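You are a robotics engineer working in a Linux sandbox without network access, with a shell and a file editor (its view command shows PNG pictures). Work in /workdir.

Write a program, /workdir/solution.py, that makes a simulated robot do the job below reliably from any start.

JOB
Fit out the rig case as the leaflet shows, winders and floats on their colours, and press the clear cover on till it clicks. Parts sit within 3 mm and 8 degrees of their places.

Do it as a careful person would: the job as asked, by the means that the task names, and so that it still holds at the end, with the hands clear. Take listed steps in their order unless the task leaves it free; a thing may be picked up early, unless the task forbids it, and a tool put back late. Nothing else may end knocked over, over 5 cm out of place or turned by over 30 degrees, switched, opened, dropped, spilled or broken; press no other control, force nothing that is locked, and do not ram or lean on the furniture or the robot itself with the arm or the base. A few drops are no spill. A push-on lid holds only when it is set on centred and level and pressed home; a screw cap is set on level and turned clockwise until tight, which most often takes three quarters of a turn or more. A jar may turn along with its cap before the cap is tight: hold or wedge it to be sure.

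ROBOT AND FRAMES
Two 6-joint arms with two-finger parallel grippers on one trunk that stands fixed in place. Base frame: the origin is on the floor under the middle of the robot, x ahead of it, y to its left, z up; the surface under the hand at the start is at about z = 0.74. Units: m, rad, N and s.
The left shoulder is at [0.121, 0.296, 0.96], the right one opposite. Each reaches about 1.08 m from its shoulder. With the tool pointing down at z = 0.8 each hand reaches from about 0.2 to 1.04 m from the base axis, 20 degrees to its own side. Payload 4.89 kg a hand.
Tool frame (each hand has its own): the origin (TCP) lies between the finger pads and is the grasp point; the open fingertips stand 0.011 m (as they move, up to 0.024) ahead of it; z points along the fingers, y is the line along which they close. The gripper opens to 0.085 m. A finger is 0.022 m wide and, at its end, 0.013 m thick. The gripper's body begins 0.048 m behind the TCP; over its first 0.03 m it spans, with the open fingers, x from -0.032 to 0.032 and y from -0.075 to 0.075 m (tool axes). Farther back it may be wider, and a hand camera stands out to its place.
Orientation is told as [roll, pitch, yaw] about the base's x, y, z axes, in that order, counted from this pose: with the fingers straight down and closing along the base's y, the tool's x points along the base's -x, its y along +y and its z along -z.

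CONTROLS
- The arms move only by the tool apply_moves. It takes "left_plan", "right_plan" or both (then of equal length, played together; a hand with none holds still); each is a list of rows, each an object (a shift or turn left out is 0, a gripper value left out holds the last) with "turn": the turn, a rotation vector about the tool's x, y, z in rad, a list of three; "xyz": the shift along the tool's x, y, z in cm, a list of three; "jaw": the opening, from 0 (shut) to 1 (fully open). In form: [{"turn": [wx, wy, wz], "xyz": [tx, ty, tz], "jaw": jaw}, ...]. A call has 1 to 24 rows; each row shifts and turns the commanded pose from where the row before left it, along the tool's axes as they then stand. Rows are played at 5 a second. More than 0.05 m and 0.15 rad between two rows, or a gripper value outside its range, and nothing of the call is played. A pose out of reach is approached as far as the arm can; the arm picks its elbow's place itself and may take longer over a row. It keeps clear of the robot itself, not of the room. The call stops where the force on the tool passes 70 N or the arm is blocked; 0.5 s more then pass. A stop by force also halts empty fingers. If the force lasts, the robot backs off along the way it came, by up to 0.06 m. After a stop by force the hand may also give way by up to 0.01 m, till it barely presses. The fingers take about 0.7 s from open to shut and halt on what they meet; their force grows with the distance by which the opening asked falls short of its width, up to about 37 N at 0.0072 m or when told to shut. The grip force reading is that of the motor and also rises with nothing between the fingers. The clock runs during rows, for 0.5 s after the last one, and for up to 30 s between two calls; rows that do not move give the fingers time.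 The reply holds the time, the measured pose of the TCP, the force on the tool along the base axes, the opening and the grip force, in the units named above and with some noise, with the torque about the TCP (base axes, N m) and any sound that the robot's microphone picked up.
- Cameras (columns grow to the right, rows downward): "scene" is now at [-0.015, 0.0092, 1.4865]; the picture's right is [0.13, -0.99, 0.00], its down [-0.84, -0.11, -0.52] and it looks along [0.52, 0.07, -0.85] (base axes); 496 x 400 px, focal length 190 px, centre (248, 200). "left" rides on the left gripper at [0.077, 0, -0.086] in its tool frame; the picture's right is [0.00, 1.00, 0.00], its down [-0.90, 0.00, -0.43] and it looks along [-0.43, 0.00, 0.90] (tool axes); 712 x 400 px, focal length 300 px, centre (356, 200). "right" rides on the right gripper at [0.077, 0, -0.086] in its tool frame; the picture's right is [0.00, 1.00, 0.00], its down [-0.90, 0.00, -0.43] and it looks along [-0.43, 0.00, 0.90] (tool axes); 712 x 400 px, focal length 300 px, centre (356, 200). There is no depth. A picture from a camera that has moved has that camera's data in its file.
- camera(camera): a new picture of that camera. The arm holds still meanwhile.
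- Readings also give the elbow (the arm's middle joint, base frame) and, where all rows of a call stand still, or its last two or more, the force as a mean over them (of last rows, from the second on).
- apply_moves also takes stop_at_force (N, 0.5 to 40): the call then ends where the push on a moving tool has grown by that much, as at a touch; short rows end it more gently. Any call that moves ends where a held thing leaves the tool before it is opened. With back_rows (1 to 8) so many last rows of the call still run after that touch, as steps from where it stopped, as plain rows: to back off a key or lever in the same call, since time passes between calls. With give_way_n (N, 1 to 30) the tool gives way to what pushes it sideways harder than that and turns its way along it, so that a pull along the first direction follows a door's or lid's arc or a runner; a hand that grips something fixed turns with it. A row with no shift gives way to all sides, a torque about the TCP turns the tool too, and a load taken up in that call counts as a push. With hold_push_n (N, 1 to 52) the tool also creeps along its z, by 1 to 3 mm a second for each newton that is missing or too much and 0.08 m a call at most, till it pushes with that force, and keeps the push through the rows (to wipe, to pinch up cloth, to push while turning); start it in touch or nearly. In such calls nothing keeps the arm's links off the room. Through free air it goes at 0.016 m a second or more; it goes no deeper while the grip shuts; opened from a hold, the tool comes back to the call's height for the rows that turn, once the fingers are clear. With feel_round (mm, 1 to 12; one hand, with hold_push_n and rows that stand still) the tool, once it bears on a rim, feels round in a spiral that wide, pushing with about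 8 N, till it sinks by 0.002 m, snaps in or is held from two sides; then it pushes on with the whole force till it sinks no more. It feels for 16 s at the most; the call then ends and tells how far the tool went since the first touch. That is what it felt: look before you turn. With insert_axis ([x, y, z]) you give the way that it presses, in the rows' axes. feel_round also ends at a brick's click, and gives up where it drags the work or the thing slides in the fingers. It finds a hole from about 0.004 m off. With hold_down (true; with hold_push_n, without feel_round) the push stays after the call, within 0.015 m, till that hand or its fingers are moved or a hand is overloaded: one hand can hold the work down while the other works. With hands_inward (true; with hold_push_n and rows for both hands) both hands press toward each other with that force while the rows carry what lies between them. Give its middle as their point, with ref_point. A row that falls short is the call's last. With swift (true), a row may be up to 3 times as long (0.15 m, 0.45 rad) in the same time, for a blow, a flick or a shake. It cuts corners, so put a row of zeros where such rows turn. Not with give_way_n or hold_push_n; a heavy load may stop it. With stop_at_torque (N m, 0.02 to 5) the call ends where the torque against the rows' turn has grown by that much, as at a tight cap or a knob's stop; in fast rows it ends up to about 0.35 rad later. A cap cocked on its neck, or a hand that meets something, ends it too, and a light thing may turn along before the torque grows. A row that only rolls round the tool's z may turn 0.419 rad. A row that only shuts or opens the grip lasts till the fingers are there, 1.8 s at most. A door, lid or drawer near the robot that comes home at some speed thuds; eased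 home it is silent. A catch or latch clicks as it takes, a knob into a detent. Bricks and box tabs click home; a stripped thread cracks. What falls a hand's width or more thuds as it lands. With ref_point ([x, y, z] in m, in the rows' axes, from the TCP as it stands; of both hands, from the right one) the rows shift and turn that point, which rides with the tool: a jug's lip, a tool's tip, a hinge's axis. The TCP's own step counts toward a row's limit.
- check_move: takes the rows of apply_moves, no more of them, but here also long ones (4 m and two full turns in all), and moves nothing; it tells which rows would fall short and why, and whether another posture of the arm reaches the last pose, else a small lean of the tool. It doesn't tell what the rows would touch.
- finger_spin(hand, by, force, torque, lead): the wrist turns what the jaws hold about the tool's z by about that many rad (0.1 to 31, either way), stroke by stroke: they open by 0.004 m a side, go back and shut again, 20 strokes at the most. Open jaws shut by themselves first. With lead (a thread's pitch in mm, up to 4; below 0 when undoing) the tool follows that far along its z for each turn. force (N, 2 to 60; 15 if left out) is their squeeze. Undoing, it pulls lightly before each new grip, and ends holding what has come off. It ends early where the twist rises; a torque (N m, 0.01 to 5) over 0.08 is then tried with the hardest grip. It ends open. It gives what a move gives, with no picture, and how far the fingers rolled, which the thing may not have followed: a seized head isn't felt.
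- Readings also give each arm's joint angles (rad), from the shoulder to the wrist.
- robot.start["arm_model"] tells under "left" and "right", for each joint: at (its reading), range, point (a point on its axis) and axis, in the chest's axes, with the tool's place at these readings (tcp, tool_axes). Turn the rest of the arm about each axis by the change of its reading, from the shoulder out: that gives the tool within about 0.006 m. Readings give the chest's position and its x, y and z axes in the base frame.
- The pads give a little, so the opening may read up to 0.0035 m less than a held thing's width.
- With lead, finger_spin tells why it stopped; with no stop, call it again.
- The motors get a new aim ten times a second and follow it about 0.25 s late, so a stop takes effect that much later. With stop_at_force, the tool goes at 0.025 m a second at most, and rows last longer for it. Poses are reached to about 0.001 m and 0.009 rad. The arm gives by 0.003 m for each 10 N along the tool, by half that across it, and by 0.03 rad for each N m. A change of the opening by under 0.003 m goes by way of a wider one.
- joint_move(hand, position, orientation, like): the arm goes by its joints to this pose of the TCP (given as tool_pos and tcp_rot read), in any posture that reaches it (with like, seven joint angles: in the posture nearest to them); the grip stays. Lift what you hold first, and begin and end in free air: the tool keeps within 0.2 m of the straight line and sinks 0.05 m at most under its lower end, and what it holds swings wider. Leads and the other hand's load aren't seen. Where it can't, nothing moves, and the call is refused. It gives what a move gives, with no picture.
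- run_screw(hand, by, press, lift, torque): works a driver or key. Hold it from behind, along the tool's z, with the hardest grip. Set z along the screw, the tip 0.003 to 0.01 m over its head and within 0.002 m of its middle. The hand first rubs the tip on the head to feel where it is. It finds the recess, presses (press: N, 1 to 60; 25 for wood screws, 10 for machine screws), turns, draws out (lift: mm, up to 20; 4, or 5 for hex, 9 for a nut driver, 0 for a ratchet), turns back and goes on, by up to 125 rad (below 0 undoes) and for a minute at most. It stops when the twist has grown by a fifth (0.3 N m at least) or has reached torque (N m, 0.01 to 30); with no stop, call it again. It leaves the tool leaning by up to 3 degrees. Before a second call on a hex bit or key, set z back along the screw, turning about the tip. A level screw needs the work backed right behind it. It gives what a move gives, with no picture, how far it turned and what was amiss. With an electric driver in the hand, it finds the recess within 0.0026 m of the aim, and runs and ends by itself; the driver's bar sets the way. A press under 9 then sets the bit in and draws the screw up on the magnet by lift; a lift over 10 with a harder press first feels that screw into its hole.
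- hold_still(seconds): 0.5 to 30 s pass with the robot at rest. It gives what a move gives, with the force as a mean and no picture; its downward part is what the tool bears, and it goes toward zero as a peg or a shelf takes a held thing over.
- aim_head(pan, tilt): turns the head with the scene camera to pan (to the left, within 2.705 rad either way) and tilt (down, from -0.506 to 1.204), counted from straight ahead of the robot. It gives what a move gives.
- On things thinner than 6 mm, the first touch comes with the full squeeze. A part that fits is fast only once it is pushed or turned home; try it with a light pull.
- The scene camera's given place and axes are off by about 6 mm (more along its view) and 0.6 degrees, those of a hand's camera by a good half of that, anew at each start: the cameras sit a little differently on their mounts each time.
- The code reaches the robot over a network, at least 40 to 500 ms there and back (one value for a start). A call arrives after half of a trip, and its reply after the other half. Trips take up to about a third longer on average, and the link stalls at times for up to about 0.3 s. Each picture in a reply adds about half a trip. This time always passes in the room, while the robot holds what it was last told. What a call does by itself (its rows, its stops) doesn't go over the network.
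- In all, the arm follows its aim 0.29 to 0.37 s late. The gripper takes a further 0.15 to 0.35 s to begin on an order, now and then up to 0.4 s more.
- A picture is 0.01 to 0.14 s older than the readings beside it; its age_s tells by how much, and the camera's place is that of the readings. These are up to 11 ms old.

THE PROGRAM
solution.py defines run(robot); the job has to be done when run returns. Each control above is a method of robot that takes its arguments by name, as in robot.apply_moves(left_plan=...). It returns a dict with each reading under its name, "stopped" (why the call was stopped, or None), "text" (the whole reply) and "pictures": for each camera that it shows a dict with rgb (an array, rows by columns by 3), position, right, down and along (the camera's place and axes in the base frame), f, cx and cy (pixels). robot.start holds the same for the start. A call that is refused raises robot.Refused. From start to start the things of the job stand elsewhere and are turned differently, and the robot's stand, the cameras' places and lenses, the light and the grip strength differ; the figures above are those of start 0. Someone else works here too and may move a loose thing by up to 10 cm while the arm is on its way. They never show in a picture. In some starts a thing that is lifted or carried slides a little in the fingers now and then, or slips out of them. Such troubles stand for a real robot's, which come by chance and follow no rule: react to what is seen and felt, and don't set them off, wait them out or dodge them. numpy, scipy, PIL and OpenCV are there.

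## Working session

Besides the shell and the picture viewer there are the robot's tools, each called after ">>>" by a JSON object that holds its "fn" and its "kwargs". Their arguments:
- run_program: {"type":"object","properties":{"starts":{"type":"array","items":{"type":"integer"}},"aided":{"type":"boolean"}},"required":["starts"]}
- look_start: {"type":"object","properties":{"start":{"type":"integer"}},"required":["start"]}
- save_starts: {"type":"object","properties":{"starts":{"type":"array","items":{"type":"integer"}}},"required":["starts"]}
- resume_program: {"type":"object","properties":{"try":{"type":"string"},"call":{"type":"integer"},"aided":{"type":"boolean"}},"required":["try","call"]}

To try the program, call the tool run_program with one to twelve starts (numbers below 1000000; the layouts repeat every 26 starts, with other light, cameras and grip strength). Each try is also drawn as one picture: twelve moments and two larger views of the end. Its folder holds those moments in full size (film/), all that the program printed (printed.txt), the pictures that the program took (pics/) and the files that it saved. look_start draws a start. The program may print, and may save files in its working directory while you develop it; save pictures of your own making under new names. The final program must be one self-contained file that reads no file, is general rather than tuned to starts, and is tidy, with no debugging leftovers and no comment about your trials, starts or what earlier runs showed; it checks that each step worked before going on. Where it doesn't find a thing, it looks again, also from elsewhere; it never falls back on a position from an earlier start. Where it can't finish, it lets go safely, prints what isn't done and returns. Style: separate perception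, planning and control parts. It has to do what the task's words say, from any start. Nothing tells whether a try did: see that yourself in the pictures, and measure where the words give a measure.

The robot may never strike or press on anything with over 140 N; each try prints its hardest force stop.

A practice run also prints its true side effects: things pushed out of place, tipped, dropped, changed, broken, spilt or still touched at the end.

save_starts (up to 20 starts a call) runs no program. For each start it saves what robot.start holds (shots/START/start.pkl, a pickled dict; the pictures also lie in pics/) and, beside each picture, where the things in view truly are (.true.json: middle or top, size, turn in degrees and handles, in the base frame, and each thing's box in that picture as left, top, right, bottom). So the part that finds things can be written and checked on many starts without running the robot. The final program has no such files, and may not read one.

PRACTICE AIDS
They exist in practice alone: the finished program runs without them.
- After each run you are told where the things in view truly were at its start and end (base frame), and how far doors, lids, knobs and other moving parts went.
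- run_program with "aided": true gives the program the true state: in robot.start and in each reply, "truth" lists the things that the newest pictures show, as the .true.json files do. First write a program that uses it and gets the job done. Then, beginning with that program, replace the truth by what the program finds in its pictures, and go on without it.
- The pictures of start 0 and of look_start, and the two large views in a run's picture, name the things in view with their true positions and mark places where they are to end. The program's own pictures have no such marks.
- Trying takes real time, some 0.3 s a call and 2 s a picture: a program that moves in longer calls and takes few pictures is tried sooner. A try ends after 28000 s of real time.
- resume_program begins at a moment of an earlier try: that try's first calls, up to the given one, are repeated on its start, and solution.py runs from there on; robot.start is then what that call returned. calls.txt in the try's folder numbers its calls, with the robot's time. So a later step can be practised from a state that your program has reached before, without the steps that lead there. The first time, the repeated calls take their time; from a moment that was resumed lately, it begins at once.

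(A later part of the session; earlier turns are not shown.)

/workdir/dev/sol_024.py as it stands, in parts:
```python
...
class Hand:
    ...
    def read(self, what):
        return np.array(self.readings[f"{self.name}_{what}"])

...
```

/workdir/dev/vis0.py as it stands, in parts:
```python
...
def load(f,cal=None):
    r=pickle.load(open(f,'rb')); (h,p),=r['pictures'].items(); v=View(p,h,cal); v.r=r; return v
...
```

```bash
cd /workdir && cat src/g_lookout.py src/c4_scene.py
```

```text
# ---------------------------------------------------------------- control: looking round

LOOK_DOWN = 0.44
OVERVIEWS = ((0.5, 0.22, 0.25), (0.42, 0.15, LOOK_DOWN), (0.45, 0.45, 0.3))
CALIBRATION_VIEWS = ((0.0, 0.3, 0.0), (1.5, 0.1, 0.06), (1.5, 0.2, -0.08), (0.0, 0.0, 0.08),
                     (-1.5, 0.2, 0.08), (-1.5, 0.0, -0.06))
CLOSE_OFFSETS = np.array([(0, 0), (25, 0), (50, 0), (0, 45), (0, -45), (-40, 0), (0, 80), (0, -80)]) * MM
SURE = {"winder": 0.55, "tub": 0.46, "float": 0.44, "sinker": 0.42, "divider": 0.45, "cover": 0.45}


def leaning(yaw, pitch):
    return yawed(yaw) @ turn([0, pitch, 0]) @ TOOL_DOWN


def camera_at(hand, place, axes):
    """The tool pose with these axes that brings the hand's camera to this place."""
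    return Pose(place - axes @ hand.camera.mount.p, axes)


class Lookout:
    """Takes the hand cameras round and keeps the scene up to date."""

    def __init__(self, hands):
        self.hands, self.scene = hands, Scene()
        self.calibrated = {}
        self.hand = hands["right"]

    def use(self, hand):
        """Make this the working hand; the other one gets out of its way."""
        for other in self.hands.values():
            if other is not hand:
                other.park()
        self.hand = hand
        return hand

    def view_from(self, hand, poses):
        """A list with the view from the first of these poses that the hand gets to, or an empty one."""
        body = hand_surface(round(hand.opening / MM))
        reachable = itertools.compress(poses, hand.arm.inverse(poses)[1] > 0.1)
        for pose in itertools.islice((pose for pose in reachable if hand.skyline.room(pose.outward(body)) >= 8), 8):
            if self.use(hand).travel(pose):
                return [hand.look()]
        return []

    def ready_hands(self):
        return sorted(self.calibrated.values(), key=lambda hand: hand is not self.hand)

    def overview(self, hand, stations):
        return [view for x, y, pitch in stations for view in
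                self.view_from(hand, [camera_at(hand, [x, y * hand.side, TABLE + 0.51], leaning(0, pitch))])]

    def case_views(self, hand, stations=CALIBRATION_VIEWS):
        """Views of the case from all round."""
        case, views = self.scene.case, []
        for yaw, pitch, aside in stations:
            poses = []
            for spin in (0, 0.4, -0.4):
                axes = leaning(wrap(2 * case.yaw + np.pi) / 2 + yaw + spin, pitch)
                right, down, along = (axes @ hand.camera.mount.R).T
                poses.append(camera_at(hand, case.p - 0.22 * along + 0.04 * down + aside * right, axes))
            views += self.view_from(hand, poses)
        return views

    def calibrate(self, hand):
        """Refine the hand camera's mount and white balance on the empty case, and read its colours."""
        scene = self.scene
        for _ in range(3):
            views = self.case_views(hand)
            if len(views) < 4:
                return
            case, score = fit_mount(views, scene.case.p)
            print("calibrated", hand.name, len(views), round(score, 2))  #DBG
            if score > 0.75:
                hand.camera.gains = white_balance(views, case)
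                scene.case, scene.seats = case, seats(*read_colours(views, case))
                self.calibrated[hand.name] = hand
                return
            scene.case = spot_case(views[-2:], *around(case.p, 0.13), (-8 * MM, 0, 8 * MM))
            hand.camera.mount = hand.camera.given

    def get_bearings(self):
        """Find the case and the board, calibrate the cameras, and survey the table."""
        scene, overviews = self.scene, []
        for stations in (OVERVIEWS[:2], OVERVIEWS[2:]):
            for hand in (self.hands["right"], self.hands["left"]):
                views = self.overview(hand, stations)
                overviews += views
                if scene.case is None:
                    fits = [fit_case([view], [spot_case([view], *WORK_AREA)])[::-1] for view in views]
                    print("case", [round(f[0], 2) for f in fits])  #DBG
                    score, case = best_of(fits)
                    scene.case = case if score > 0.4 else None
                if scene.case is not None and hand.name not in self.calibrated:
                    self.calibrate(hand)
            scene.board = find_board(overviews) if self.calibrated else None
            if scene.board is not None:
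                break
        else:
            return False
        views = self.survey(scene.board.p, 0.3)
        scene.leaflet = find_leaflet(overviews + views, scene.board)
        note("leaflet", "case leaflet", 0, scene.leaflet and scene.leaflet @ Pose([0, 0.095, 0.133]))  #DBG
        self.hands["left"].skyline = self.hands["right"].skyline = Terrain(leaflet_bodies(scene.leaflet))
        scene.assign(["cover"], scene.search(overviews, ["cover"], *WORK_AREA))
        for name, place in HOLDERS.items():
            scene.assign([name], [(*scene.refit(name, views, scene.board @ Pose(place)), name)])
        self.find_loose(views, scene.board.p, 0.32)
        self.locate("cover")
        return True

    def find_loose(self, views, middle, radius):
        """Look anew for all round parts that were last seen within this radius, or not at all."""
        scene = self.scene
        for kinds in (("winder", "tub"), ("float",), ("sinker",)):
            names = [name for name in SHAPES if SHAPES[name].kind in kinds and name not in scene.seated
                     and (name not in scene.poses or np.abs(scene.poses[name].p - middle)[:2].max() < radius - 0.02)]
            scene.assign(names, scene.search(views, names, *around(middle, radius)))

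    def survey(self, middle, radius):
        """Views from straight above that cover this radius round a point."""
        spread = radius - 0.13
        offsets = ((-0.45, 0.75), (0.4, 0.75), (1.0, 0.6), (1.0, -0.7), (0.4, -0.85), (-0.45, -0.85))
        if spread < 0.05:
            spread, offsets = 0.06, ((-0.5, 1.0), (1.0, 0.0), (-0.5, -1.0))
        views = []
        for offset in offsets:
            x, y = middle[:2] + spread * np.array(offset)
            for hand in self.ready_hands():
                place = [max(x, 0.27), y, TABLE + 0.36]
                taken = self.view_from(hand, [camera_at(hand, place, leaning(yaw, LOOK_DOWN)) for yaw in (0, 0.6, -0.6)])
                views += taken
                if taken:
                    break
        return views

    def close_views(self, point, facings, height):
        """Views from close over the point, taken from well apart and near these yaws."""
        for hand in self.ready_hands():
            views = []
            for facing in facings:
                yaws = sorted(np.arange(-np.pi, np.pi, np.pi / 8), key=lambda yaw: abs(wrap(yaw - facing)))
                poses = [Pose([*(point[:2] + offset), height], leaning(yaw, 0)) for offset in CLOSE_OFFSETS for yaw in yaws]
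                views += self.view_from(hand, [pose for pose in poses if all(
                    angle_between(pose.R[:, 0], view.tool.R[:, 0]) > 1.1 for view in views)])
            if len(views) == len(facings):
                return views
        return []

    def close_fit(self, name, guess):
        """Score and pose of the thing's best fit near the guess, and the close views that it comes from."""
        scene, shape = self.scene, SHAPES[name]
        facing, apart = (0.0, 0.7) if shape.round else (wrap(2 * guess.yaw) / 2, 1.0)
        height = max(TABLE + 0.125, guess.outward(shape.points)[:, 2].max() + 0.075)
        views = self.close_views(guess.p, (facing - apart, facing + apart), height)
        if views and scene.off_board(guess.p) < 0.02:
            scene.track_board(views)
        if views and scene.in_case(guess.p, 0.05):
            self.track_case(views[-1])
        score, pose = scene.fit_closely(name, views, guess)
        note("examine", name, score, pose)  #DBG
        return score, pose, views

    def examine(self, name, guess, wary=True):
        """Look closely for the thing near this pose; True if it is there."""
        scene, sure = self.scene, SURE[SHAPES[name].kind]
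        score, pose, views = self.close_fit(name, guess)
        if score > 0.8 * sure and np.linalg.norm((pose.p - guess.p)[:2]) > 0.02:
            score, pose, views = self.close_fit(name, pose)
        if score < sure:
            return False
        if wary and name in SINKERS and name not in scene.felt:
            for other in set(SINKERS) - {name, *scene.seated, *scene.felt}:
                rival, place = scene.fit_round(other, scene.sights(views, pose.p, [name, other]), pose.p, closely=True)
                note("rival", other, rival, place)  #DBG
                if rival > score + 0.07 and np.linalg.norm(place.p - pose.p) < 0.008:
                    scene.relabel(name, other, place)
                    return name in scene.poses and self.examine(name, scene.poses.pop(name), wary=False)
        scene.poses[name] = pose
        scene.refresh(views, pose.p, name)
        return True

    def sightings(self, name, last):
        """Lists of fits of a missing thing, from ever farther round where it was last."""
        scene = self.scene

        def surveyed(middle, radius):
            return scene.search(self.survey(middle, radius), [name], *around(middle, radius))

        def in_case():
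            views = self.case_views(self.ready_hands()[0], CALIBRATION_VIEWS[:5])
            return scene.search_case(views, name) if views and SHAPES[name].round and self.track_case(views[0]) else []

        near_case = last is not None and scene.in_case(last.p, 0.06)
        if last is not None:
            yield surveyed(last.p, 0.14)
        if near_case and name not in SINKERS:
            yield in_case()
        for middle in (scene.case.p, scene.board.p) if near_case else (scene.board.p, scene.case.p):
            yield surveyed(middle, 0.32)
        if not near_case or name in SINKERS:
            yield in_case()

    def locate(self, name):
        """Find the thing where it was last seen, else nearby, else anywhere; True if it is found."""
        last = self.scene.poses.pop(name, None)
        if last is not None and self.examine(name, last):
            return True
        for fits in self.sightings(name, last):
            for score, pose, _ in ranked(fits)[:3]:
                note("sighted", name, score, pose)  #DBG
                if score > 0.8 * FOUND[SHAPES[name].kind] and self.examine(name, pose):
                    return True
        return False

    def track_case(self, view, hidden=()):
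        """Update the case's pose from a view; False if the view doesn't show it well enough."""
        scene = self.scene
        bodies = scene.bodies() + list(hidden)
        case, score = fit_case([view], [scene.case], bodies)
        if score < 0.6:
            case, score = max((case, score), fit_case([view], [spot_case([view], *around(case.p, 0.13))], hidden),
                              key=lambda fit: fit[1])
        note("case", "case", score, case)  #DBG
        if score > 0.45:
            scene.move_case(case)
        return score > 0.45


# ---------------------------------------------------------------- perception: the scene

WORK_AREA = np.array([[0.14, -0.6], [0.95, 0.6]])
FOUND = {"winder": 0.55, "tub": 0.53, "float": 0.41, "sinker": 0.43, "divider": 0.4, "cover": 0.35}


SEEN = {"winder": 0.4, "tub": 0.35, "float": 0.3, "sinker": 0.2, "divider": 0.3, "cover": 0.4}
GOOD = {"winder": 0.7, "tub": 0.65, "float": 0.6, "sinker": 0.55}


def attitudes(shape, tilts, spacing):
    """Axes of a round thing, tilted by each of these degrees and to all sides, about this far (rad) apart."""
    found = []
    for tilt in np.radians([tilt for tilt in tilts if tilt <= 90 or shape.kind != "winder"]):
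        span = np.pi if shape.kind == "winder" and tilt > 1.5 else 2 * np.pi
        found += lying(max(1, round(span * np.sin(tilt) / spacing)), span, tilt)
    return found


def lying(count, span, tilt=np.pi / 2):
    return [yawed(yaw) @ turn([0, tilt, 0]) for yaw in np.arange(count) * span / count]


def find_board(views):
    """The board that has the long divider in its holder."""
    sights = [(view, view.clear) for view in views]
    fits = []
    for rough in spot_oblongs(views, ("wood",), *WORK_AREA, BOARD_TOP, BOARD.size[:2], 0.03, 0.005):
        _, pose = fit_shape(sights, BOARD, Pose([*rough.p[:2], TABLE], rough.R), RESTING, (12,) + FAR)
        for board in (pose, pose @ Pose(R=yawed(np.pi))):
            held = [sweep(sights, SHAPES[name], [board @ Pose(place)], shift_grid(0.01))[0][0]
                    for name, place in HOLDERS.items()]
            fits.append((np.mean(held), board))
    score, board = best_of(fits)
    return board if score > 0.2 else None


def find_leaflet(views, board):
    """The middle of the foot of the leaflet that leans behind the board, x running along it."""
    step = 4 * MM
    cells = floor_grid((-0.3, 0.14), (0.65, 0.55), 0, step)
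    grid = board.outward(cells)
    white = sum(view.at(view.paint("white") * view.clear, grid) for view in views)
    table = sum(view.at(view.paint("table") * view.clear, grid) for view in views)
    paper = cv2.morphologyEx((white > table + 0.3).astype(np.float32), cv2.MORPH_CLOSE, np.ones((5, 5)))
    bare = (table > white + 0.3).astype(np.float32)
    half = int(LEAFLET_WIDTH / 2 / step) + 12
    own = floor_grid([-half] * 2, [half + 1] * 2, 0, 1) * step
    fits = []
    for yaw in np.radians(np.arange(-20, 21, 1)):
        x, y, _ = np.moveaxis(own @ yawed(yaw), -1, 0)
        sheet = (np.abs(x) < LEAFLET_WIDTH / 2) & (y > 0) & (y < 0.03)
        border = (np.abs(x) < LEAFLET_WIDTH / 2 + 0.03) & (np.abs(y) < 0.03) & ~sheet
        template = (sheet / sheet.sum() - border / border.sum()).astype(np.float32)
        scores = cv2.filter2D(paper - bare, -1, template, borderType=cv2.BORDER_CONSTANT)
        _, score, _, (column, row) = cv2.minMaxLoc(scores)
        fits.append((score, board @ Pose(cells[row, column], yawed(yaw))))
    score, leaflet = best_of(fits)
    return leaflet if score > 0.5 else None


class Scene:
    """What is known of the table: the case, the board, the leaflet and the loose things."""

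    def __init__(self):
        self.case = self.board = self.leaflet = None
        self.poses, self.seats, self.seated, self.felt = {}, {}, set(), set()
        self.doubted = []

    def move_case(self, case):
        """Give the case a new pose, and with it the things that sit in it."""
        self.case = case
        self.poses.update({name: case @ self.seats[name] for name in self.seated})

    def relabel(self, name, other, pose):
        """What was taken for one thing is the other; so the first may be where the other was thought to be."""
        self.poses.pop(name, None)
        if other in self.poses and np.linalg.norm(self.poses[other].p - pose.p) > 0.015:
            self.poses[name] = self.poses[other]
        self.poses[other] = pose

    def doubt(self, name):
        """The grey walls of the case can pass for a sinker: set such a sighting aside. True if it was one."""
        suspect = name in SINKERS and name in self.poses and self.in_case(self.poses[name].p)
        if suspect:
            self.doubted.append(self.poses[name].p)
        return suspect

    def bodies(self, without=()):
        """The convex pieces of the known things."""
        return [pose.outward(points) for name, pose in self.poses.items() if name not in without
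                for points, _ in SHAPES[name].pieces]

    def sights(self, views, point, without=()):
        """The nearest views that show this point, each with a mask of what doesn't hide it."""
        showing = [view for view in views if view.at(view.clear, point + 0.015 * circle(8)).mean() > 0.3]
        bodies = [body for body in self.bodies(without) if np.linalg.norm(body.mean(0) - point) < 0.15]
        sights = []
        for view in sorted(showing, key=lambda view: np.linalg.norm(view.pose.p - point))[:4]:
            eye = view.pose.p
            nearer = [body for body in bodies
                      if np.linalg.norm(body - eye, axis=1).min() < np.linalg.norm(point - eye)]
            sights.append((view, view.clear * (1 - view.covered(nearer, 1))))
        return sights

    def off_board(self, points):
        """How far points lie outside of the board's edge, seen from above."""
        return (np.abs(self.board.inward(points))[..., :2] - BOARD.size[:2] / 2).max(-1)

    def on_brink(self, name):
        """Whether this is a winder that stands on the board's very edge, where the least jog topples it."""
        pose = self.poses.get(name)
        return bool(pose and SHAPES[name].kind == "winder" and abs(pose.axis[2]) < 0.2
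                    and pose.p[2] > TABLE + 0.03 and abs(self.off_board(pose.p)) < 6.5 * MM)

    def inland(self, points):
        """How far points lie within the span of board, case, cover and leaflet, which is surely over the table."""
        known = [self.board.outward(BOARD.points), self.case.outward(CASE_BLOCK)]
        known += [self.poses["cover"].outward(COVER_BLOCK)] if "cover" in self.poses else []
        known += [self.leaflet.outward(block(LEAFLET_WIDTH / MM, 0, 0, 0))] if self.leaflet else []
        hull = cv2.convexHull(np.vstack(known)[:, :2].astype(np.float32))
        return np.array([cv2.pointPolygonTest(hull, (float(x), float(y)), True) for x, y, _ in points])

    def supports(self, point):
        """Heights of the surfaces that a thing near this point may rest on."""
        beyond = self.off_board(point)
        return ([TABLE] * bool(beyond > -0.015 and not self.in_case(point, -0.015))
                + [TABLE + CASE_FLOOR * MM] * self.in_case(point, 0.015) + [BOARD_TOP] * bool(beyond < 0.015))

    def plausible(self, shape, pose):
        """Whether a thing at this pose neither sinks into the table, board or case nor floats over them."""
        points = pose.outward(shape.points)
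        beyond = self.off_board(points)
        if (points[:, 2] < np.where(beyond < -3 * MM, BOARD_TOP, TABLE) - 4 * MM).any():
            return False
        if self.in_case(pose.p, 0.012):
            core = np.vstack([pose.p + share * (points - pose.p) for share in (0.25, 0.5, 0.75)])
            return not (shape.round and in_walls(self.case.inward(core)))
        return self.off_board(pose.p) < 2 * MM or points[:, 2].min() < TABLE + 5 * MM

    def taken(self, point, without=()):
        """Whether this point lies within a known thing or the leaflet, or where a sighting was in doubt."""
        if any(np.linalg.norm(point - other) < 0.01 for other in self.doubted):
            return True
        if self.leaflet is not None:
            x, y, _ = self.leaflet.inward(point)
            if abs(x) < LEAFLET_WIDTH / 2 + 0.01 and y > 0:
                return True
        return any((np.abs(pose.inward(point)) < SHAPES[name].size / 2 + MM).all()
                   for name, pose in self.poses.items() if name not in without)

    def on_table(self, views, point):
        """Whether the point is in the case or has table or board round it."""
        ring = np.array([*point[:2], TABLE]) + 0.035 * circle(24)
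        return self.in_case(point) or presence(views, ("table", "wood"), ring).mean() > 0.25

    def in_case(self, point, margin=0.0):
        return bool((np.abs(self.case.inward(point)[:2]) < np.array(RIM[:2]) * MM + margin).all())

    def fit_round(self, name, sights, point, closely=False):
        """The best fit of a round part near this point: standing, lying or leaning."""
        shape = SHAPES[name]

        def swept(attitudes, heights, shifts):
            guesses = [Pose([*point[:2], height + shape.depth(axes)], axes) for axes in attitudes for height in heights]
            return [fit for fit in ranked(sweep(sights, shape, guesses, shifts)) if self.plausible(shape, fit[1])]

        def best_fit(starts, stiffness, reaches):
            fits = [fit_shape(sights, shape, pose, stiffness, reaches) for _, pose in starts]
            return best_of(rate(sights, shape, fit) for fit in fits if self.plausible(shape, fit[1]))

        starts = swept(attitudes(shape, (0, 90), 0.4), self.supports(point), shift_grid(0.028 if closely else 0.018))[:4]
        if best_of(starts)[0] < 0.12:
            return 0.0, None
        if closely:
            point = starts[0][1].p
            starts = swept(attitudes(shape, (0, 90), 0.13), self.supports(point), shift_grid(0.012))[:4]
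        resting = best_fit(starts, RESTING, NEAR)
        if resting[0] < GOOD[shape.kind] and (closely or shape.kind in ("winder", "tub")):
            tilts = range(15, 180, 15) if closely else (25, 55)
            lifts = np.arange(0, 0.05 if self.in_case(point, 0.012) else 0.02, 0.002)
            starts += swept(attitudes(shape, tilts, 0.27 if closely else 0.6), self.supports(point)[:1],
                            shift_grid(0.015, lifts))[:5]
        free = best_fit(starts, LOOSE, FAR[2:] + (1.2,))
        doubt = {"winder": 0.0, "tub": 0.02}.get(shape.kind, 0.05)
        return free if free[0] > resting[0] + doubt else resting

    def search_round(self, views, name, low, high, without):
        """Fits of a round part within the bounds."""
        shape = SHAPES[name]
        radius = {"winder": 0.016, "tub": 0.018, "float": 0.011, "sinker": 0.008}[shape.kind]
        height = TABLE + {"tub": 0.038, "float": 0.034}.get(shape.kind, 0.022)
        points = [point for point in patches(views, ("dull",) if shape.kind == "sinker" else shape.pieces[0][1][:1], low, high, height, radius, 40)
                  if not self.in_case(point, -0.003) and not self.taken(point, without) and self.on_table(views, point)]
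        sighted = [(self.sights(views, point, without), point) for point in points[:9 if radius < 0.015 else 3]]
        return [self.fit_round(name, sights, point) for sights, point in sighted if sights]

    def search_case(self, views, name):
        """Fits of a round part that has fallen into the case."""
        points = self.case.outward(floor_grid((-0.096, -0.048), (0.1, 0.05), 0.022, 0.048).reshape(-1, 3))
        sighted = [(self.sights(views, point, [name]), point) for point in points]
        fits = [self.fit_round(name, sights, point, closely=True) for sights, point in sighted if sights]
        return [(score, pose, name) for score, pose in fits if pose is not None and not self.taken(pose.p, [name])]

    def search_upright(self, views, name, low, high):
        """Fits of a divider or the cover within the bounds."""
        shape = SHAPES[name]
        corners, paints = shape.pieces[0]
        fits = []
        for height in ([TABLE, TABLE + 0.02] if shape.kind == "cover" else [BOARD_TOP]):
            top = height + shape.size[2]
            for rough in spot_oblongs(views, paints[:1], low, high, top, np.ptp(corners, axis=0)[:2], 0.012, 0.002):
                guess = rough.shifted(-shape.size[2] / 2 * UP)
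                score, pose = self.refit(name, views, guess, LENGTHWISE, LOOSE)
                fits += [self.refit(name, views, guess), (score - 0.08, pose)]
        return fits

    def search_fallen(self, views, name, low, high):
        """Fits of a divider that lies or leans within the bounds."""
        shape, fits = SHAPES[name], []
        angles = np.arange(-2, 3) * 0.011 / shape.reach
        for rough in spot_oblongs(views, ("white",), low, high, TABLE + 0.02, (shape.size[0], 0.03), 0.012, 0.003):
            sights = self.sights(views, rough.p, [name])
            if not sights or self.taken(rough.p, [name]):
                continue

            def fitted(attitudes, heights, lifts, stiffness, count):
                guesses = [Pose([*rough.p[:2], height + shape.depth(axes)], axes) for axes in attitudes for height in heights]
                starts = [fit for fit in ranked(sweep(sights, shape, guesses, shift_grid(0.02, lifts)))
                          if self.plausible(shape, fit[1])]
                return best_of(fit_shape(sights, shape, pose, stiffness, LENGTHWISE) for _, pose in starts[:count])

            rolled = lambda yaw, pitch, roll: yawed(rough.yaw + yaw) @ turn([0, pitch, 0]) @ turn([roll, 0, 0])
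            flat = fitted([rolled(yaw, 0, np.pi / 2) for yaw in angles], (TABLE, BOARD_TOP), (0.0,), RESTING, 3)
            leaning = itertools.starmap(rolled, itertools.product(angles[1:-1], angles, np.arange(12) * np.pi / 12))
            score, pose = fitted(leaning, (TABLE,), np.arange(0, 0.04, 0.003), LOOSE, 5)
            fits += [flat, (score - 0.06, pose)]
        return fits

    def search(self, views, names, low, high):
        """Fits (score, pose, name) of these things within the bounds."""
        def fits_of(name):
            if SHAPES[name].round:
                return self.search_round(views, name, low, high, names)
            fits = self.search_upright(views, name, low, high)
            return fits if name == "cover" else fits + self.search_fallen(views, name, low, high)

        return [(score, pose, name) for name in names if views for score, pose in fits_of(name) if pose is not None]

    def sights_of(self, name, views, pose):
        return self.sights(views, pose.outward(SHAPES[name].pieces[0][0].mean(0)), [name])

    def refit(self, name, views, guess, reaches=FAR[1:], stiffness=None, floor=0.0):
        """The fit of a thing near its guessed pose."""
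        shape, sights = SHAPES[name], self.sights_of(name, views, guess)
        if stiffness is None:
            stiffness = {"winder": LOOSE, "tub": LOOSE, "divider": LEVEL}.get(shape.kind, RESTING)
        fit = fit_shape(sights, shape, guess, stiffness, reaches, floor=floor)
        return rate(sights, shape, fit) if shape.round and sights else fit

    def fit_closely(self, name, views, guess):
        """The best fit of a thing that close views show near this pose."""
        sights = self.sights_of(name, views, guess)
        if not sights:
            return 0.0, None
        fits = [self.refit(name, views, guess)]
        if SHAPES[name].round:
            fits.append(self.fit_round(name, sights, guess.p, closely=True))
        elif name == "cover" or fits[0][0] < 0.75 or abs(guess.axis[2]) < 0.99:
            fits += [fit[:2] for fit in self.search(views, [name], *around(guess.p, 0.03))]
        return best_of(fit for fit in fits if fit[1] is not None and not self.taken(fit[1].p, [name]))

    def seat(self, name):
        return self.case @ self.seats[name]

    def drop_point(self, name):
        """Where the fingers leave a thing: in its seat, or as little over it as they can."""
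        return self.seat(name).shifted(SHORT_FALL.get(name, 0) * UP)

    def at_seat(self, name, pose):
        """Whether a thing at this pose sits in its place."""
        seat, shape = self.seat(name), SHAPES[name]
        offset, lean = pose.p - seat.p, angle_between(pose.axis, seat.axis)
        if shape.kind in ("winder", "divider"):
            lean = min(lean, np.pi - lean)
        return bool(np.hypot(*offset[:2]) < 2.8 * MM and abs(offset[2]) < 3.5 * MM and lean < np.radians(8))

    def shows_seated(self, name, views):
        """Whether the views show the thing in its place."""
        score, pose = self.refit(name, views, self.seat(name), NEAR, RESTING, floor=TABLE + RIM[2] * MM)
        note("seated?", name, score, pose)  #DBG
        return score > SEEN[SHAPES[name].kind] and self.at_seat(name, pose)

    def refresh(self, views, point, without):
        """Refine the poses of the loose things near a point."""
        for name, guess in self.poses.items():
            if name != without and name not in self.seated and np.linalg.norm(guess.p - point) < 0.1:
                score, pose = self.refit(name, views, guess)
                if score > 0.6:
                    self.poses[name] = pose

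    def track_board(self, views):
        """Update the pose of the board, which is loose, and of the things on it."""
        bodies = self.bodies() + [self.case.outward(CASE_BLOCK)]
        sights = [(view, view.clear * (1 - view.covered(bodies, 2))) for view in views]
        score, board = fit_shape(sights, BOARD, self.board, RESTING, (14,) + FAR)
        if score > 0.6 and np.abs(board.outward(BOARD.points) - self.board.outward(BOARD.points)).max() > 3 * MM:
            print("   board moved", (board.p - self.board.p) * 1000)  #DBG
            motion = board @ self.board.inverse()
            self.poses.update({name: motion @ pose for name, pose in self.poses.items() if self.off_board(pose.p) < 0})
            self.board = board

    def assign(self, names, fits):
        """Give each of these things its best fit that no better one claims; the rest are unknown."""
        for name in names:
            self.poses.pop(name, None)
        for score, pose, name in ranked(fits):
            if name not in self.poses and score > FOUND[SHAPES[name].kind] and not self.taken(pose.p):
                self.poses[name] = pose
```

```bash
cd /workdir && cat src/c1_camera.py src/c3_things.py; cat dev/wrap.py
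```

```text
# ---------------------------------------------------------------- perception: cameras

TABLE_GREENNESS = 0.04
EDGE_STEP = 0.06
STAND_BROW = np.array([0.167, 0.0, 0.802])
LA, LB, LC, LD = 24, 0.6, 0.0, 1.0


def above(value, limit, width):
    return np.clip((value - limit) / width + 0.5, 0, 1)


def below(value, limit, width):
    return 1 - above(value, limit, width)


def greenness(red, blue):
    return -0.77 * red - 0.64 * blue


def warmth(red, blue):
    return 0.64 * red - 0.77 * blue


def grey(red, blue):
    return below(np.abs(warmth(red, blue) - 0.03), 0.22, 0.1) * below(np.abs(greenness(red, blue)), 0.13, 0.06)


def neutral(red, blue):
    return grey(red, blue) * below(greenness(red, blue), 0.018, 0.022)


PAINTS = {
    "red": lambda r, b, v: above(r, 0.6, 0.3) * above(b + 0.42 * r, 0, 0.15),
    "orange": lambda r, b, v: above(r, 0.47, 0.14) * below(b + 0.42 * r, 0, 0.15),
    "yellow": lambda r, b, v: below(b, -0.8, 0.25) * below(np.abs(r - 0.13), 0.3, 0.12),
    "green": lambda r, b, v: below(r, -0.4, 0.3) * below(b - 0.5 * r, 0, 0.15),
    "blue": lambda r, b, v: above(b, 0.3, 0.2) * below(r, -0.05, 0.1),
    "line": lambda r, b, v: below(r, -0.4, 0.3) * above(b - 0.5 * r, 0, 0.15) * below(b, 0.2, 0.2),
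    "wood": lambda r, b, v: below(np.abs(r - 0.27), 0.15, 0.06) * below(np.abs(b + 0.47), 0.25, 0.08),
    "table": lambda r, b, v: grey(r, b) * above(greenness(r, b), 0.015, 0.015) * below(v, 1.45, 0.2),
    "white": lambda r, b, v: np.maximum(grey(r, b) * above(v, 1.35, 0.3),
                                        grey(r, b) * above(warmth(r, b) - 2 * greenness(r, b), 0.025, 0.05) * above(v, 0.9, 0.3)),
    "pale": lambda r, b, v: neutral(r, b) * above(v, 0.65, 0.3),
    "dull": lambda r, b, v: (below(np.log(v) + 8 * greenness(r, b) + 0.6 * warmth(r, b), -0.24, 0.64)
                             * below(np.hypot(r, b), 0.4, 0.2)),
    "lead": lambda r, b, v: (below(np.log(v) + LA * greenness(r, b) + LB * warmth(r, b), LC, LD)
                             * below(np.hypot(r, b), 0.4, 0.2)),
    "black": lambda r, b, v: below(np.hypot(r, b), 0.5, 0.3) * below(v, 0.62, 0.25),
}


class Camera:
    """A hand camera: its place on the tool and its white balance, both refined on the case."""

    def __init__(self, picture, tool):
        axes = np.array([picture["right"], picture["down"], picture["along"]]).T
        self.given = tool.inverse() @ Pose(picture["position"], turn(turn_vector(axes)))
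        self.mount = self.given
        self.gains = np.ones(3, np.float32)


class View:
    """One picture of a hand camera, with the pose and opening of the hand that took it."""

    def __init__(self, picture, camera, tool, opening):
        self.raw = np.asarray(picture["rgb"])
        self.focal = picture["f"]
        self.middle = np.array([picture["cx"], picture["cy"]]) - 0.5
        self.camera, self.tool, self.opening = camera, tool, opening
        self.maps = {}

    @property
    def pose(self):
        return self.tool @ self.camera.mount

    def rgb(self):
        return self.raw.astype(np.float32) * self.camera.gains

    def brightness(self):
        return np.log(self.raw.max(2).astype(np.float32) + 10)

    def tones(self):
        """Red and blue against green (as logarithms), and brightness against the work surface."""
        smooth = cv2.GaussianBlur(self.rgb, (0, 0), 0.7) + 4
        red, blue = (cv2.GaussianBlur(np.log(smooth[..., k] / smooth[..., 1]), (0, 0), 0.6) for k in (0, 2))
        value = smooth.max(2)
        table = (PAINTS["table"](red, blue, 1) * self.clear > 0.3)
        surface = table | (PAINTS["wood"](red, blue, 1) * self.clear > 0.5)
        level = np.median(value[surface] if surface.mean() > 0.03 else value[self.clear > 0])
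        if table.mean() > 0.08:
            tint = np.clip(np.median(greenness(red, blue)[table]) - TABLE_GREENNESS, -0.015, 0.02)
            red, blue = red + 0.77 * tint, blue + 0.64 * tint
        return red, blue, value / level

    def glints(self):
        """How strongly (0 to 1) a small bright spot shines at or next to each pixel."""
        spots = np.minimum(*(cv2.morphologyEx(self.brightness, cv2.MORPH_TOPHAT, np.ones(line))
                             for line in ((1, 9), (9, 1))))
        return np.clip(cv2.GaussianBlur(cv2.dilate(spots, np.ones((5, 5))), (0, 0), 1) / 0.5, 0, 1)

    def edges(self):
        """How clearly an edge runs through each pixel: cosine and sine of twice its normal's angle."""
        smooth = cv2.GaussianBlur(np.log(self.rgb + 12), (0, 0), 0.7)
        x, y = (cv2.Sobel(smooth, -1, *order) / 8 for order in ((1, 0), (0, 1)))
        doubled = (x * x - y * y).sum(2), 2 * (x * y).sum(2)
        return [cv2.GaussianBlur(part / (np.hypot(*doubled) + EDGE_STEP ** 2), (0, 0), 0.8) for part in doubled]

    def paint(self, *names):
        """How well (0 to 1) each pixel matches one of these paints."""
        if names not in self.maps:
            self.maps[names] = np.minimum(sum(PAINTS[name](*self.tones) for name in names), 1)
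        return self.maps[names]

    def clear(self):
        """1 where the picture isn't taken up by the hand's own fingers or by the robot's stand."""
        fingers = [self.tool.outward(box_corners(*box)) for box in finger_boxes(self.opening)]
        rays = (floor_grid((0, 0), self.raw.shape[1::-1], 1, 1) - [*self.middle, 0]) / [self.focal, self.focal, 1]
        ahead = rays @ (np.cross(STAND_BROW - self.pose.p, [0, 1, 0]) @ self.pose.R) > 0
        return (1 - self.covered(fingers, 4)) * ahead

    def covered(self, bodies, margin):
        """1 in and round the outlines of convex bodies, each given by its corner points."""
        mask = np.zeros(self.raw.shape[:2], np.float32)
        for corners in bodies:
            outline = cv2.convexHull(np.round(self.project(corners)).astype(np.int32))
            cv2.fillConvexPoly(mask, outline, 1)
        return cv2.dilate(mask, np.ones((2 * margin + 1,) * 2, np.uint8))

    def project(self, points):
        local = self.pose.inward(points)
        return self.focal * local[..., :2] / np.maximum(local[..., 2:], 0.01) + self.middle

    def sample(self, image, pixels):
        """The image's values at the pixels; 0 outside of it."""
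        form = pixels.shape[:-1] + image.shape[2:]
        if pixels.size == 0:
            return np.zeros(form, np.float32)
        grid = pixels.astype(np.float32).reshape(-1, *pixels.shape[-2:])
        return cv2.remap(image, grid, None, cv2.INTER_LINEAR).reshape(form)

    def at(self, image, points):
        return self.sample(image, self.project(points))

    def slopes(self, points, normals):
        """How far each point's pixel moves along its normal for a shift of the point."""
        pose = self.pose
        local = pose.inward(points)
        along = -(normals * local[:, :2]).sum(1) / local[:, 2]
        return (np.column_stack([normals, along]) * self.focal / local[:, 2:]) @ pose.R.T


def floor_grid(low, high, height, step):
    """Points of a level grid, indexed by y and x."""
    x, y = np.meshgrid(np.arange(low[0], high[0], step), np.arange(low[1], high[1], step))
    return np.stack([x, y, np.full_like(x, height)], -1)


def best_offsets(strength, offsets, reach, merit=1.0):
    """Place, index and height of each row's best peak, preferring those near the middle."""
    peaks = np.zeros(strength.shape, bool)
    peaks[:, 1:-1] = (strength[:, 1:-1] >= strength[:, :-2]) & (strength[:, 1:-1] > strength[:, 2:])
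    nearness = np.exp(-0.5 * (offsets / (0.8 * reach)) ** 2)
    best = (peaks * np.sqrt(np.maximum(strength, 0)) * merit * nearness).argmax(1)
    index = np.arange(len(best)), best.clip(1, len(offsets) - 2)
    before, peak, after = (strength[index[0], index[1] + k] for k in (-1, 0, 1))
    between = np.clip((before - after) / np.minimum(2 * (before - 2 * peak + after), -1e-6), -1, 1)
    return offsets[best] + between * (offsets[1] - offsets[0]), index, peak * peaks[index]


def robust_step(jacobian, misses, scale, stiffness, strain):
    """Gauss-Newton step on the misses, with springs of this stiffness against the strain."""
    step = np.zeros(jacobian.shape[1])
    for _ in range(4):
        weighted = jacobian.T / (1 + ((misses - jacobian @ step) / scale) ** 2)
        step = np.linalg.solve(weighted @ jacobian + np.diag(stiffness),
                               weighted @ misses - stiffness * strain)
    return step


# ---------------------------------------------------------------- perception: the other things

def outline(view, shape, pose, spacing):
    """For each piece the points along its visible outline, with their normals in the picture."""
    loops = []
    for own, paints in shape.pieces:
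        points = pose.outward(own)
        pixels = view.project(points)
        order = cv2.convexHull(pixels.astype(np.float32), returnPoints=False)[:, 0]
        loop = np.r_[order, order[0]]
        sides = np.diff(pixels[loop], axis=0)
        marks = np.r_[0, np.cumsum(np.linalg.norm(sides, axis=1))]
        at = np.linspace(0, marks[-1], int(np.clip(marks[-1] / spacing, 8, 250)), endpoint=False) + 0.01
        side = (np.searchsorted(marks, at) - 1).clip(0, len(order) - 1)
        samples = np.stack([np.interp(at, marks, points[loop, k]) for k in range(3)], 1)
        distance = np.linalg.norm(points.mean(0) - view.pose.p)
        loops.append((distance, samples, side, pixels[order], unit(sides[:, ::-1] * [1, -1]), paints))
    for distance, samples, side, _, normals, paints in loops:
        shown = np.ones(len(samples), bool)
        if shape.kind == "winder":
            shown &= np.abs(pose.inward(samples)[:, 2]) > 3.5 * MM
        for other, _, _, corners, facing, _ in loops:
            if other < distance:
                shown &= (view.project(samples) @ facing.T - (corners * facing).sum(1)).max(1) > 1
        yield samples[shown], normals[side[shown]], paints


def match_outline(view, clear, shape, pose, reach, floor):
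    """Where the picture has the thing's outline: points, slopes, misses and how sure each is."""
    scale = view.focal / max(np.linalg.norm(pose.p - view.pose.p), 0.05)
    reach = max(2.0, reach * scale)
    offsets = np.arange(-np.ceil(reach) - 2, np.ceil(reach) + 2.01, 0.5)
    for points, normals, paints in outline(view, shape, pose, 2):
        pixels = view.project(points)
        sighted = (view.sample(clear, pixels) > 0.99) & (points[:, 2] > floor)
        if sighted.sum() < 2:
            continue
        points, normals = points[sighted], normals[sighted]
        lines = pixels[sighted, None] + offsets[:, None] * normals[:, None]
        colour, paint = view.sample(view.rgb, lines), view.sample(view.paint(*paints), lines)
        colour = cv2.blur(colour, (1, 3))
        inner, outer = colour[:, 3:-5], colour[:, 5:-3]
        contrast = np.linalg.norm(outer - inner, axis=2) / ((outer + inner).max(2) / 2 + 15)
        merit = (0.1 + 0.9 * paint[:, :-8]) * (1 - 0.7 * paint[:, 8:]) * view.sample(clear, lines)[:, 4:-4]
        misses, index, strength = best_offsets(contrast, offsets[4:-4], reach, merit)
        yield points, view.slopes(points, normals), misses, merit[index] * np.minimum(strength / 0.09, 1)


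# How firmly a fit is tied to its guess: along, then about, the three axes.
LOOSE = np.array([1e3, 1e3, 1e3, 3.0, 3.0, 3.0])
RESTING = np.array([1e3, 1e3, 1e12, 1e9, 1e9, 3.0])
LEVEL = np.array([1e3, 1e3, 1e3, 1e9, 1e9, 3.0])
FAR, NEAR = (7, 5, 3, 2, 1.2), (2.5, 1.5, 1.2, 1.2)
LENGTHWISE = (7, 4, 22, 14) + FAR


def fit_shape(sights, shape, guess, stiffness, reaches, axes=np.eye(3), floor=0.0):
    """How well (0 to 1) the thing's outline meets the views near the guess, and at which pose.

    Sights are views with their masks. Reaches (mm) tell how far edges are sought in each round."""
    pose, score = guess, 0.0
    for reach in reaches:
        matches = [match for view, clear in sights
                   for match in match_outline(view, clear, shape, pose, reach * MM, floor)]
        if not matches:
            return 0.0, guess
        points, slopes, misses, sure = (np.concatenate(column) for column in zip(*matches))
        rows = np.hstack([slopes @ axes, np.cross(points - pose.p, slopes) @ axes])
        strain = np.r_[(pose.p - guess.p) @ axes, turn_vector(pose.R @ guess.R.T) @ axes]
        weight = np.sqrt(sure)
        step = robust_step(rows * weight[:, None], misses * weight, 0.4 * reach, stiffness, strain)
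        pose = pose.nudged(np.r_[axes @ step[:3], axes @ step[3:]])
        score = np.sum(sure / (1 + (misses - rows @ step) ** 4)) / max(len(sure), 30)
    return score, pose


W_EDGE, W_PAINT, W_GLINT = 0.6, 0.4, 0.15


def probes(view, shape, pose):
    """Pixels, layers of evidence and weights whose sum tells whether the thing is at this pose."""
    scale = view.focal / np.linalg.norm(pose.p - view.pose.p)
    loops = list(outline(view, shape, pose, max(2, 0.12 * shape.reach * scale)))
    points, normals = (np.vstack([loop[k] for loop in loops]) for k in (0, 1))
    pixels, (x, y), painted = view.project(points), normals.T, len(loops[0][0])
    band = normals[:painted] * max(1.5, 1.8 * MM * scale)
    found = [(pixels, layer, W_EDGE * part / max(len(x), 1)) for layer, part in enumerate((x * x - y * y, 2 * x * y))]
    found += [(pixels[:painted] + reach * band, 2, W_PAINT * share / max(painted, 1))
              for reach, share in ((-1, 0.5), (-2, 0.5), (1, -0.8))]
    if shape.kind == "sinker":
        found.append((view.project(pose.outward([[0, 0, shape.size[2] / 2 - 2.5 * MM]])), 3, W_GLINT))
    return (np.vstack([places for places, _, _ in found]),
            *(np.concatenate([np.broadcast_to(probe[k], len(probe[0])) for probe in found]) for k in (1, 2)))


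def sweep(sights, shape, guesses, shifts):
    """For each guess the shift that fits the views best: a list of scores and poses."""
    middle = np.mean([guess.p for guess in guesses], 0) + shifts.mean(0)
    gain, count = np.zeros((2, len(guesses), len(shifts)), np.float32)
    for view, clear in sights:
        centre = view.project(middle)
        moved = [view.project(guess.p + shifts) - centre for guess in guesses]
        marks = [probes(view, shape, Pose(middle, guess.R)) for guess in guesses]
        size = int(max(np.abs(mark[0] - centre).max(initial=1) for mark in marks)) + 2
        span = int(np.abs(moved).max()) + 2
        if size + span > 400:
            continue
        window = floor_grid([-size - span] * 2, [size + span + 1] * 2, 0, 1)[..., :2] + centre
        shown = view.sample(clear, window)
        layers = np.stack([view.sample(layer, window) * shown
                           for layer in (*view.edges, view.paint(*shape.pieces[0][1]), view.glints)])
        cuts = np.lib.stride_tricks.sliding_window_view(layers, (2 * span + 1,) * 2, (1, 2))
        shown = cv2.blur(shown, (size, size))
        for k, (pixels, layer, weights) in enumerate(marks):
            columns, rows = np.round(pixels - centre).astype(int).T + size
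            response = np.einsum("k,kij->ij", weights.astype(np.float32), cuts[layer, rows, columns])
            gain[k] += view.sample(response, moved[k] + span)
            count[k] += view.sample(shown, moved[k] + span + size)
    scores = gain / np.maximum(count, 0.7 * len(sights))
    return [(row.max(), guess.shifted(shifts[row.argmax()])) for guess, row in zip(guesses, scores)]


def shift_grid(span, lifts=(0.0,)):
    return np.vstack([floor_grid([-span] * 2, [span + MM / 2] * 2, lift, 1.25 * MM).reshape(-1, 3) for lift in lifts])


def rate(sights, shape, fit):
    """A fit's score with the paint inside the outline, and a sinker's eye, counted in."""
    score, pose = fit
    return (0.5 * score + 0.5 * sweep(sights, shape, [pose], np.zeros((1, 3)))[0][0]) * (1 if len(sights) > 1 else 0.8), pose


def presence(views, paints, grid):
    """Share of the views in which each point of the grid shows these paints."""
    seen = sum(view.at(view.clear, grid) for view in views)
    painted = sum(view.at(view.paint(*paints) * view.clear, grid) for view in views)
    return painted / np.maximum(seen, min(len(views), 1.5))


def patches(views, paints, low, high, height, radius, count):
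    """Middles of the likeliest patches of these paints and of about this radius."""
    step = 2 * MM
    grid = floor_grid(np.subtract(low, 0.04), np.add(high, 0.04), height, step)
    share = presence(views, paints, grid) ** 2
    size = radius / step
    stand_out = cv2.GaussianBlur(share, (0, 0), 0.6 * size) - cv2.GaussianBlur(share, (0, 0), 2 * size)
    peaks = stand_out == cv2.dilate(stand_out, np.ones((2 * int(size) + 3,) * 2, np.uint8))
    peaks &= (stand_out > 0.06) & (grid[..., :2] > low).all(2) & (grid[..., :2] < high).all(2)
    return grid[peaks][np.argsort(-stand_out[peaks])[:count]]


def spot_oblongs(views, paints, low, high, height, size, border, step):
    """Level poses, well apart, at which an oblong of these paints stands out from its border."""
    half = int(np.hypot(*size) / 2 / step + border / step) + 1
    grid = floor_grid(np.subtract(low, half * step), np.add(high, half * step), height, step)
    share = presence(views, paints, grid)
    cells = floor_grid([-half] * 2, [half + 1] * 2, 0, 1) * step
    yaws, scores = np.radians(np.arange(-90, 90, 2)), []
    for yaw in yaws:
        beyond = (np.abs(cells @ yawed(yaw))[..., :2] - np.divide(size, 2)).max(2)
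        inside, round_it = beyond < step / 2, (beyond > step) & (beyond < step + border)
        template = (inside / inside.sum() - round_it / round_it.sum()).astype(np.float32)
        scores.append(cv2.matchTemplate(share, template, cv2.TM_CCORR))
    best, turned = np.max(scores, 0), np.argmax(scores, 0)
    poses = []
    while best.max() > 0.25 and len(poses) < 3:
        row, column = np.unravel_index(best.argmax(), best.shape)
        poses.append(level_pose(*grid[row + half, column + half], yaws[turned[row, column]]))
        cv2.circle(best, (int(column), int(row)), int(0.6 * size[0] / step), 0, -1)
    return poses


import pickle, traceback, time
np.set_printoptions(precision=2, suppress=True, linewidth=200)
_log = []; _truth = {}; _T = {"n": 0}
_names = {"spare hook tub": "tub", "clear cover": "cover"}
def note(what, name, score, pose):
    t = _truth.get(name)
    if pose is None: print(f"  [{_T['n']}]", what, name, "none"); return
    o = f"  [{_T['n']}] {what} {name} {score:.2f} at {(pose.p*1000).round(1)} tilt {np.degrees(np.arccos(np.clip(pose.axis[2],-1,1))):.1f} yaw {np.degrees(pose.yaw):.1f}"
    if t: o += f" | err {((pose.p-t['centre'])*1000).round(1)} true tilt {t['tilt']} yaw {t['yaw']}"
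    print(o)
class _Rec:
    def __init__(s, r): s.r = r; s.start = r.start; s.Refused = r.Refused; s.keep("start", {}, r.start)
    def keep(s, m, k, rep):
        d = dict(rep)
        if d.get("pictures"): d["pictures"] = {c: {**p, "rgb": cv2.imencode(".png", np.asarray(p["rgb"]))[1]} for c, p in d["pictures"].items()}
        for t in d.get("truth") or []: _truth[_names.get(t["name"], t["name"].replace("rig ", ""))] = t
        _log.append((m, k, d)); _T["n"] = len(_log) - 1
        if m == "apply_moves" and (rep["stopped"] and "stop_at_force" not in k): print(f"  [{_T['n']}] STOP", rep["stopped"])
        if m == "apply_moves":
            for key in rep:
                if "sound" in key or "hear" in key: print(f"  [{_T['n']}] SOUND", rep[key])
    def __getattr__(s, m):
        def f(**k):
            rep = getattr(s.r, m)(**k); s.keep(m, k, rep); return rep
        return f
_run = run
def run(robot):
    import builtins
    out = open("log.txt", "w"); real = builtins.print
    def both(*a, **k):
        real(*a, file=out, flush=True)
        if not str(a[0]).startswith((" ", "ca")): real(*a)
    globals()["print"] = both
    try: _run(_Rec(robot))
    except Exception: both("CRASH " + traceback.format_exc()[-1500:])
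    finally:
        for k in range(0, len(_log), 150): pickle.dump(_log[k:k + 150], open(f"log{k:04d}.pk", "wb"))
        both(" cpu", round(time.process_time()))
```

```bash
cd /workdir && ls dev; cat > dev/t_replay.py <<'E'
"""replay a run's replies to a solution: t_replay.py RUN SOL [maxcalls]"""
import sys,glob,pickle,cv2,numpy as np,resource,os,time
run,sol=sys.argv[1:3]; top=int(sys.argv[3]) if len(sys.argv)>3 else 10**9
files=sorted(glob.glob(f'runs/{run}/log0*.pk'))
def entries():
    for f in files:
        for e in pickle.load(open(f,'rb')): yield e
it=entries()
def dec(d):
    d=dict(d)
    if d.get('pictures'): d['pictures']={c:{**p,'rgb':cv2.imdecode(p['rgb'],1)} for c,p in d['pictures'].items()}
    return d
class Done(BaseException): pass
class R:
    class Refused(Exception): pass
    n=0; last=0
    def __init__(s): s.start=dec(next(it)[2])
    def __getattr__(s,m):
        def f(**k):
            R.n+=1
            if R.n>top: raise Done()
            mm,kk,d=next(it)
            if mm!=m: print('DIVERGED at',R.n,m,mm); raise Done()
            rss=resource.getrusage(0).ru_maxrss//1024
            if rss>R.last+20: print('call',R.n,'peak MB',rss, 'cpu',round(time.process_time())); R.last=rss
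            return dec(d)
        return f
src=open(sol).read()
g={'__name__':'sol'}
src=src.split('\nimport pickle, traceback, time')[0]
exec(compile(src,sol,'exec'),g)
import traceback
g['note']=lambda *a:None; g['traceback']=traceback
g['print']=lambda *a,**k: None
try: g['run'](R())
except Done: pass
print('calls',R.n,'peak MB',resource.getrusage(0).ru_maxrss//1024,'cpu',round(time.process_time()))
E
python3 dev/t_replay.py 024_start157 dev/sol_024.py 130
```

```text
ba.py
ba2.py
base.py
cal.pk
collect.py
ds.py
dump.py
ed.py
ex.py
ex_020_start29.pk
ex_020_start33.pk
ex_020_start52.pk
ex_020_start92.pk
ex_021_start115.pk
ex_021_start118.pk
ex_021_start120.pk
ex_021_start122.pk
ex_021_start129.pk
ex_022_start135.pk
ex_022_start136.pk
ex_022_start139.pk
ex_022_start141.pk
ex_023_start157.pk
ex_023_start178.pk
ex_023_start180.pk
exp.py
faults.py
fits.pk
lead.pk
lg.sh
lib.py
mk_notes.py
mk_pairs.py
mont.py
pl.py
prof.py
reach.py
reach2.py
reach3.py
rp.py
sinker_true.pk
sol_021.py
sol_022.py
sol_023.py
sol_024.py
surveys.pk
t1.py
t2.py
t3.py
t4.py
t5.py
t_board.py
t_board2.py
t_brink.py
t_case.py
t_case2.py
t_cmd.py
t_cmd2.py
t_cmd3.py
t_cmd4.py
t_cmd5.py
t_col.py
t_cov.py
t_cov2.py
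t_cov3.py
t_cue.py
t_dbg.py
t_draw.py
t_early.py
t_ex.py
t_false.py
t_held.py
t_kf.py
t_kf2.py
t_lead.py
t_lead2.py
t_ly.py
t_mc.py
t_moves.py
t_pairs.py
t_parts.py
t_pics.py
t_plan.py
t_pres.py
t_q.py
t_reach.py
t_reach2.py
t_reach3.py
t_reach4.py
t_reach5.py
t_search.py
t_show.py
t_sink.py
t_slide.py
t_stat.py
t_stuck.py
t_surv.py
t_ter.py
t_top.py
t_why.py
t_x.py
t_zoom.py
up.py
vis0.py
wrap.py
call 1 peak MB 132 cpu 1
call 9 peak MB 197 cpu 4
call 27 peak MB 255 cpu 12
call 71 peak MB 530 cpu 30
calls 131 peak MB 530 cpu 32
```

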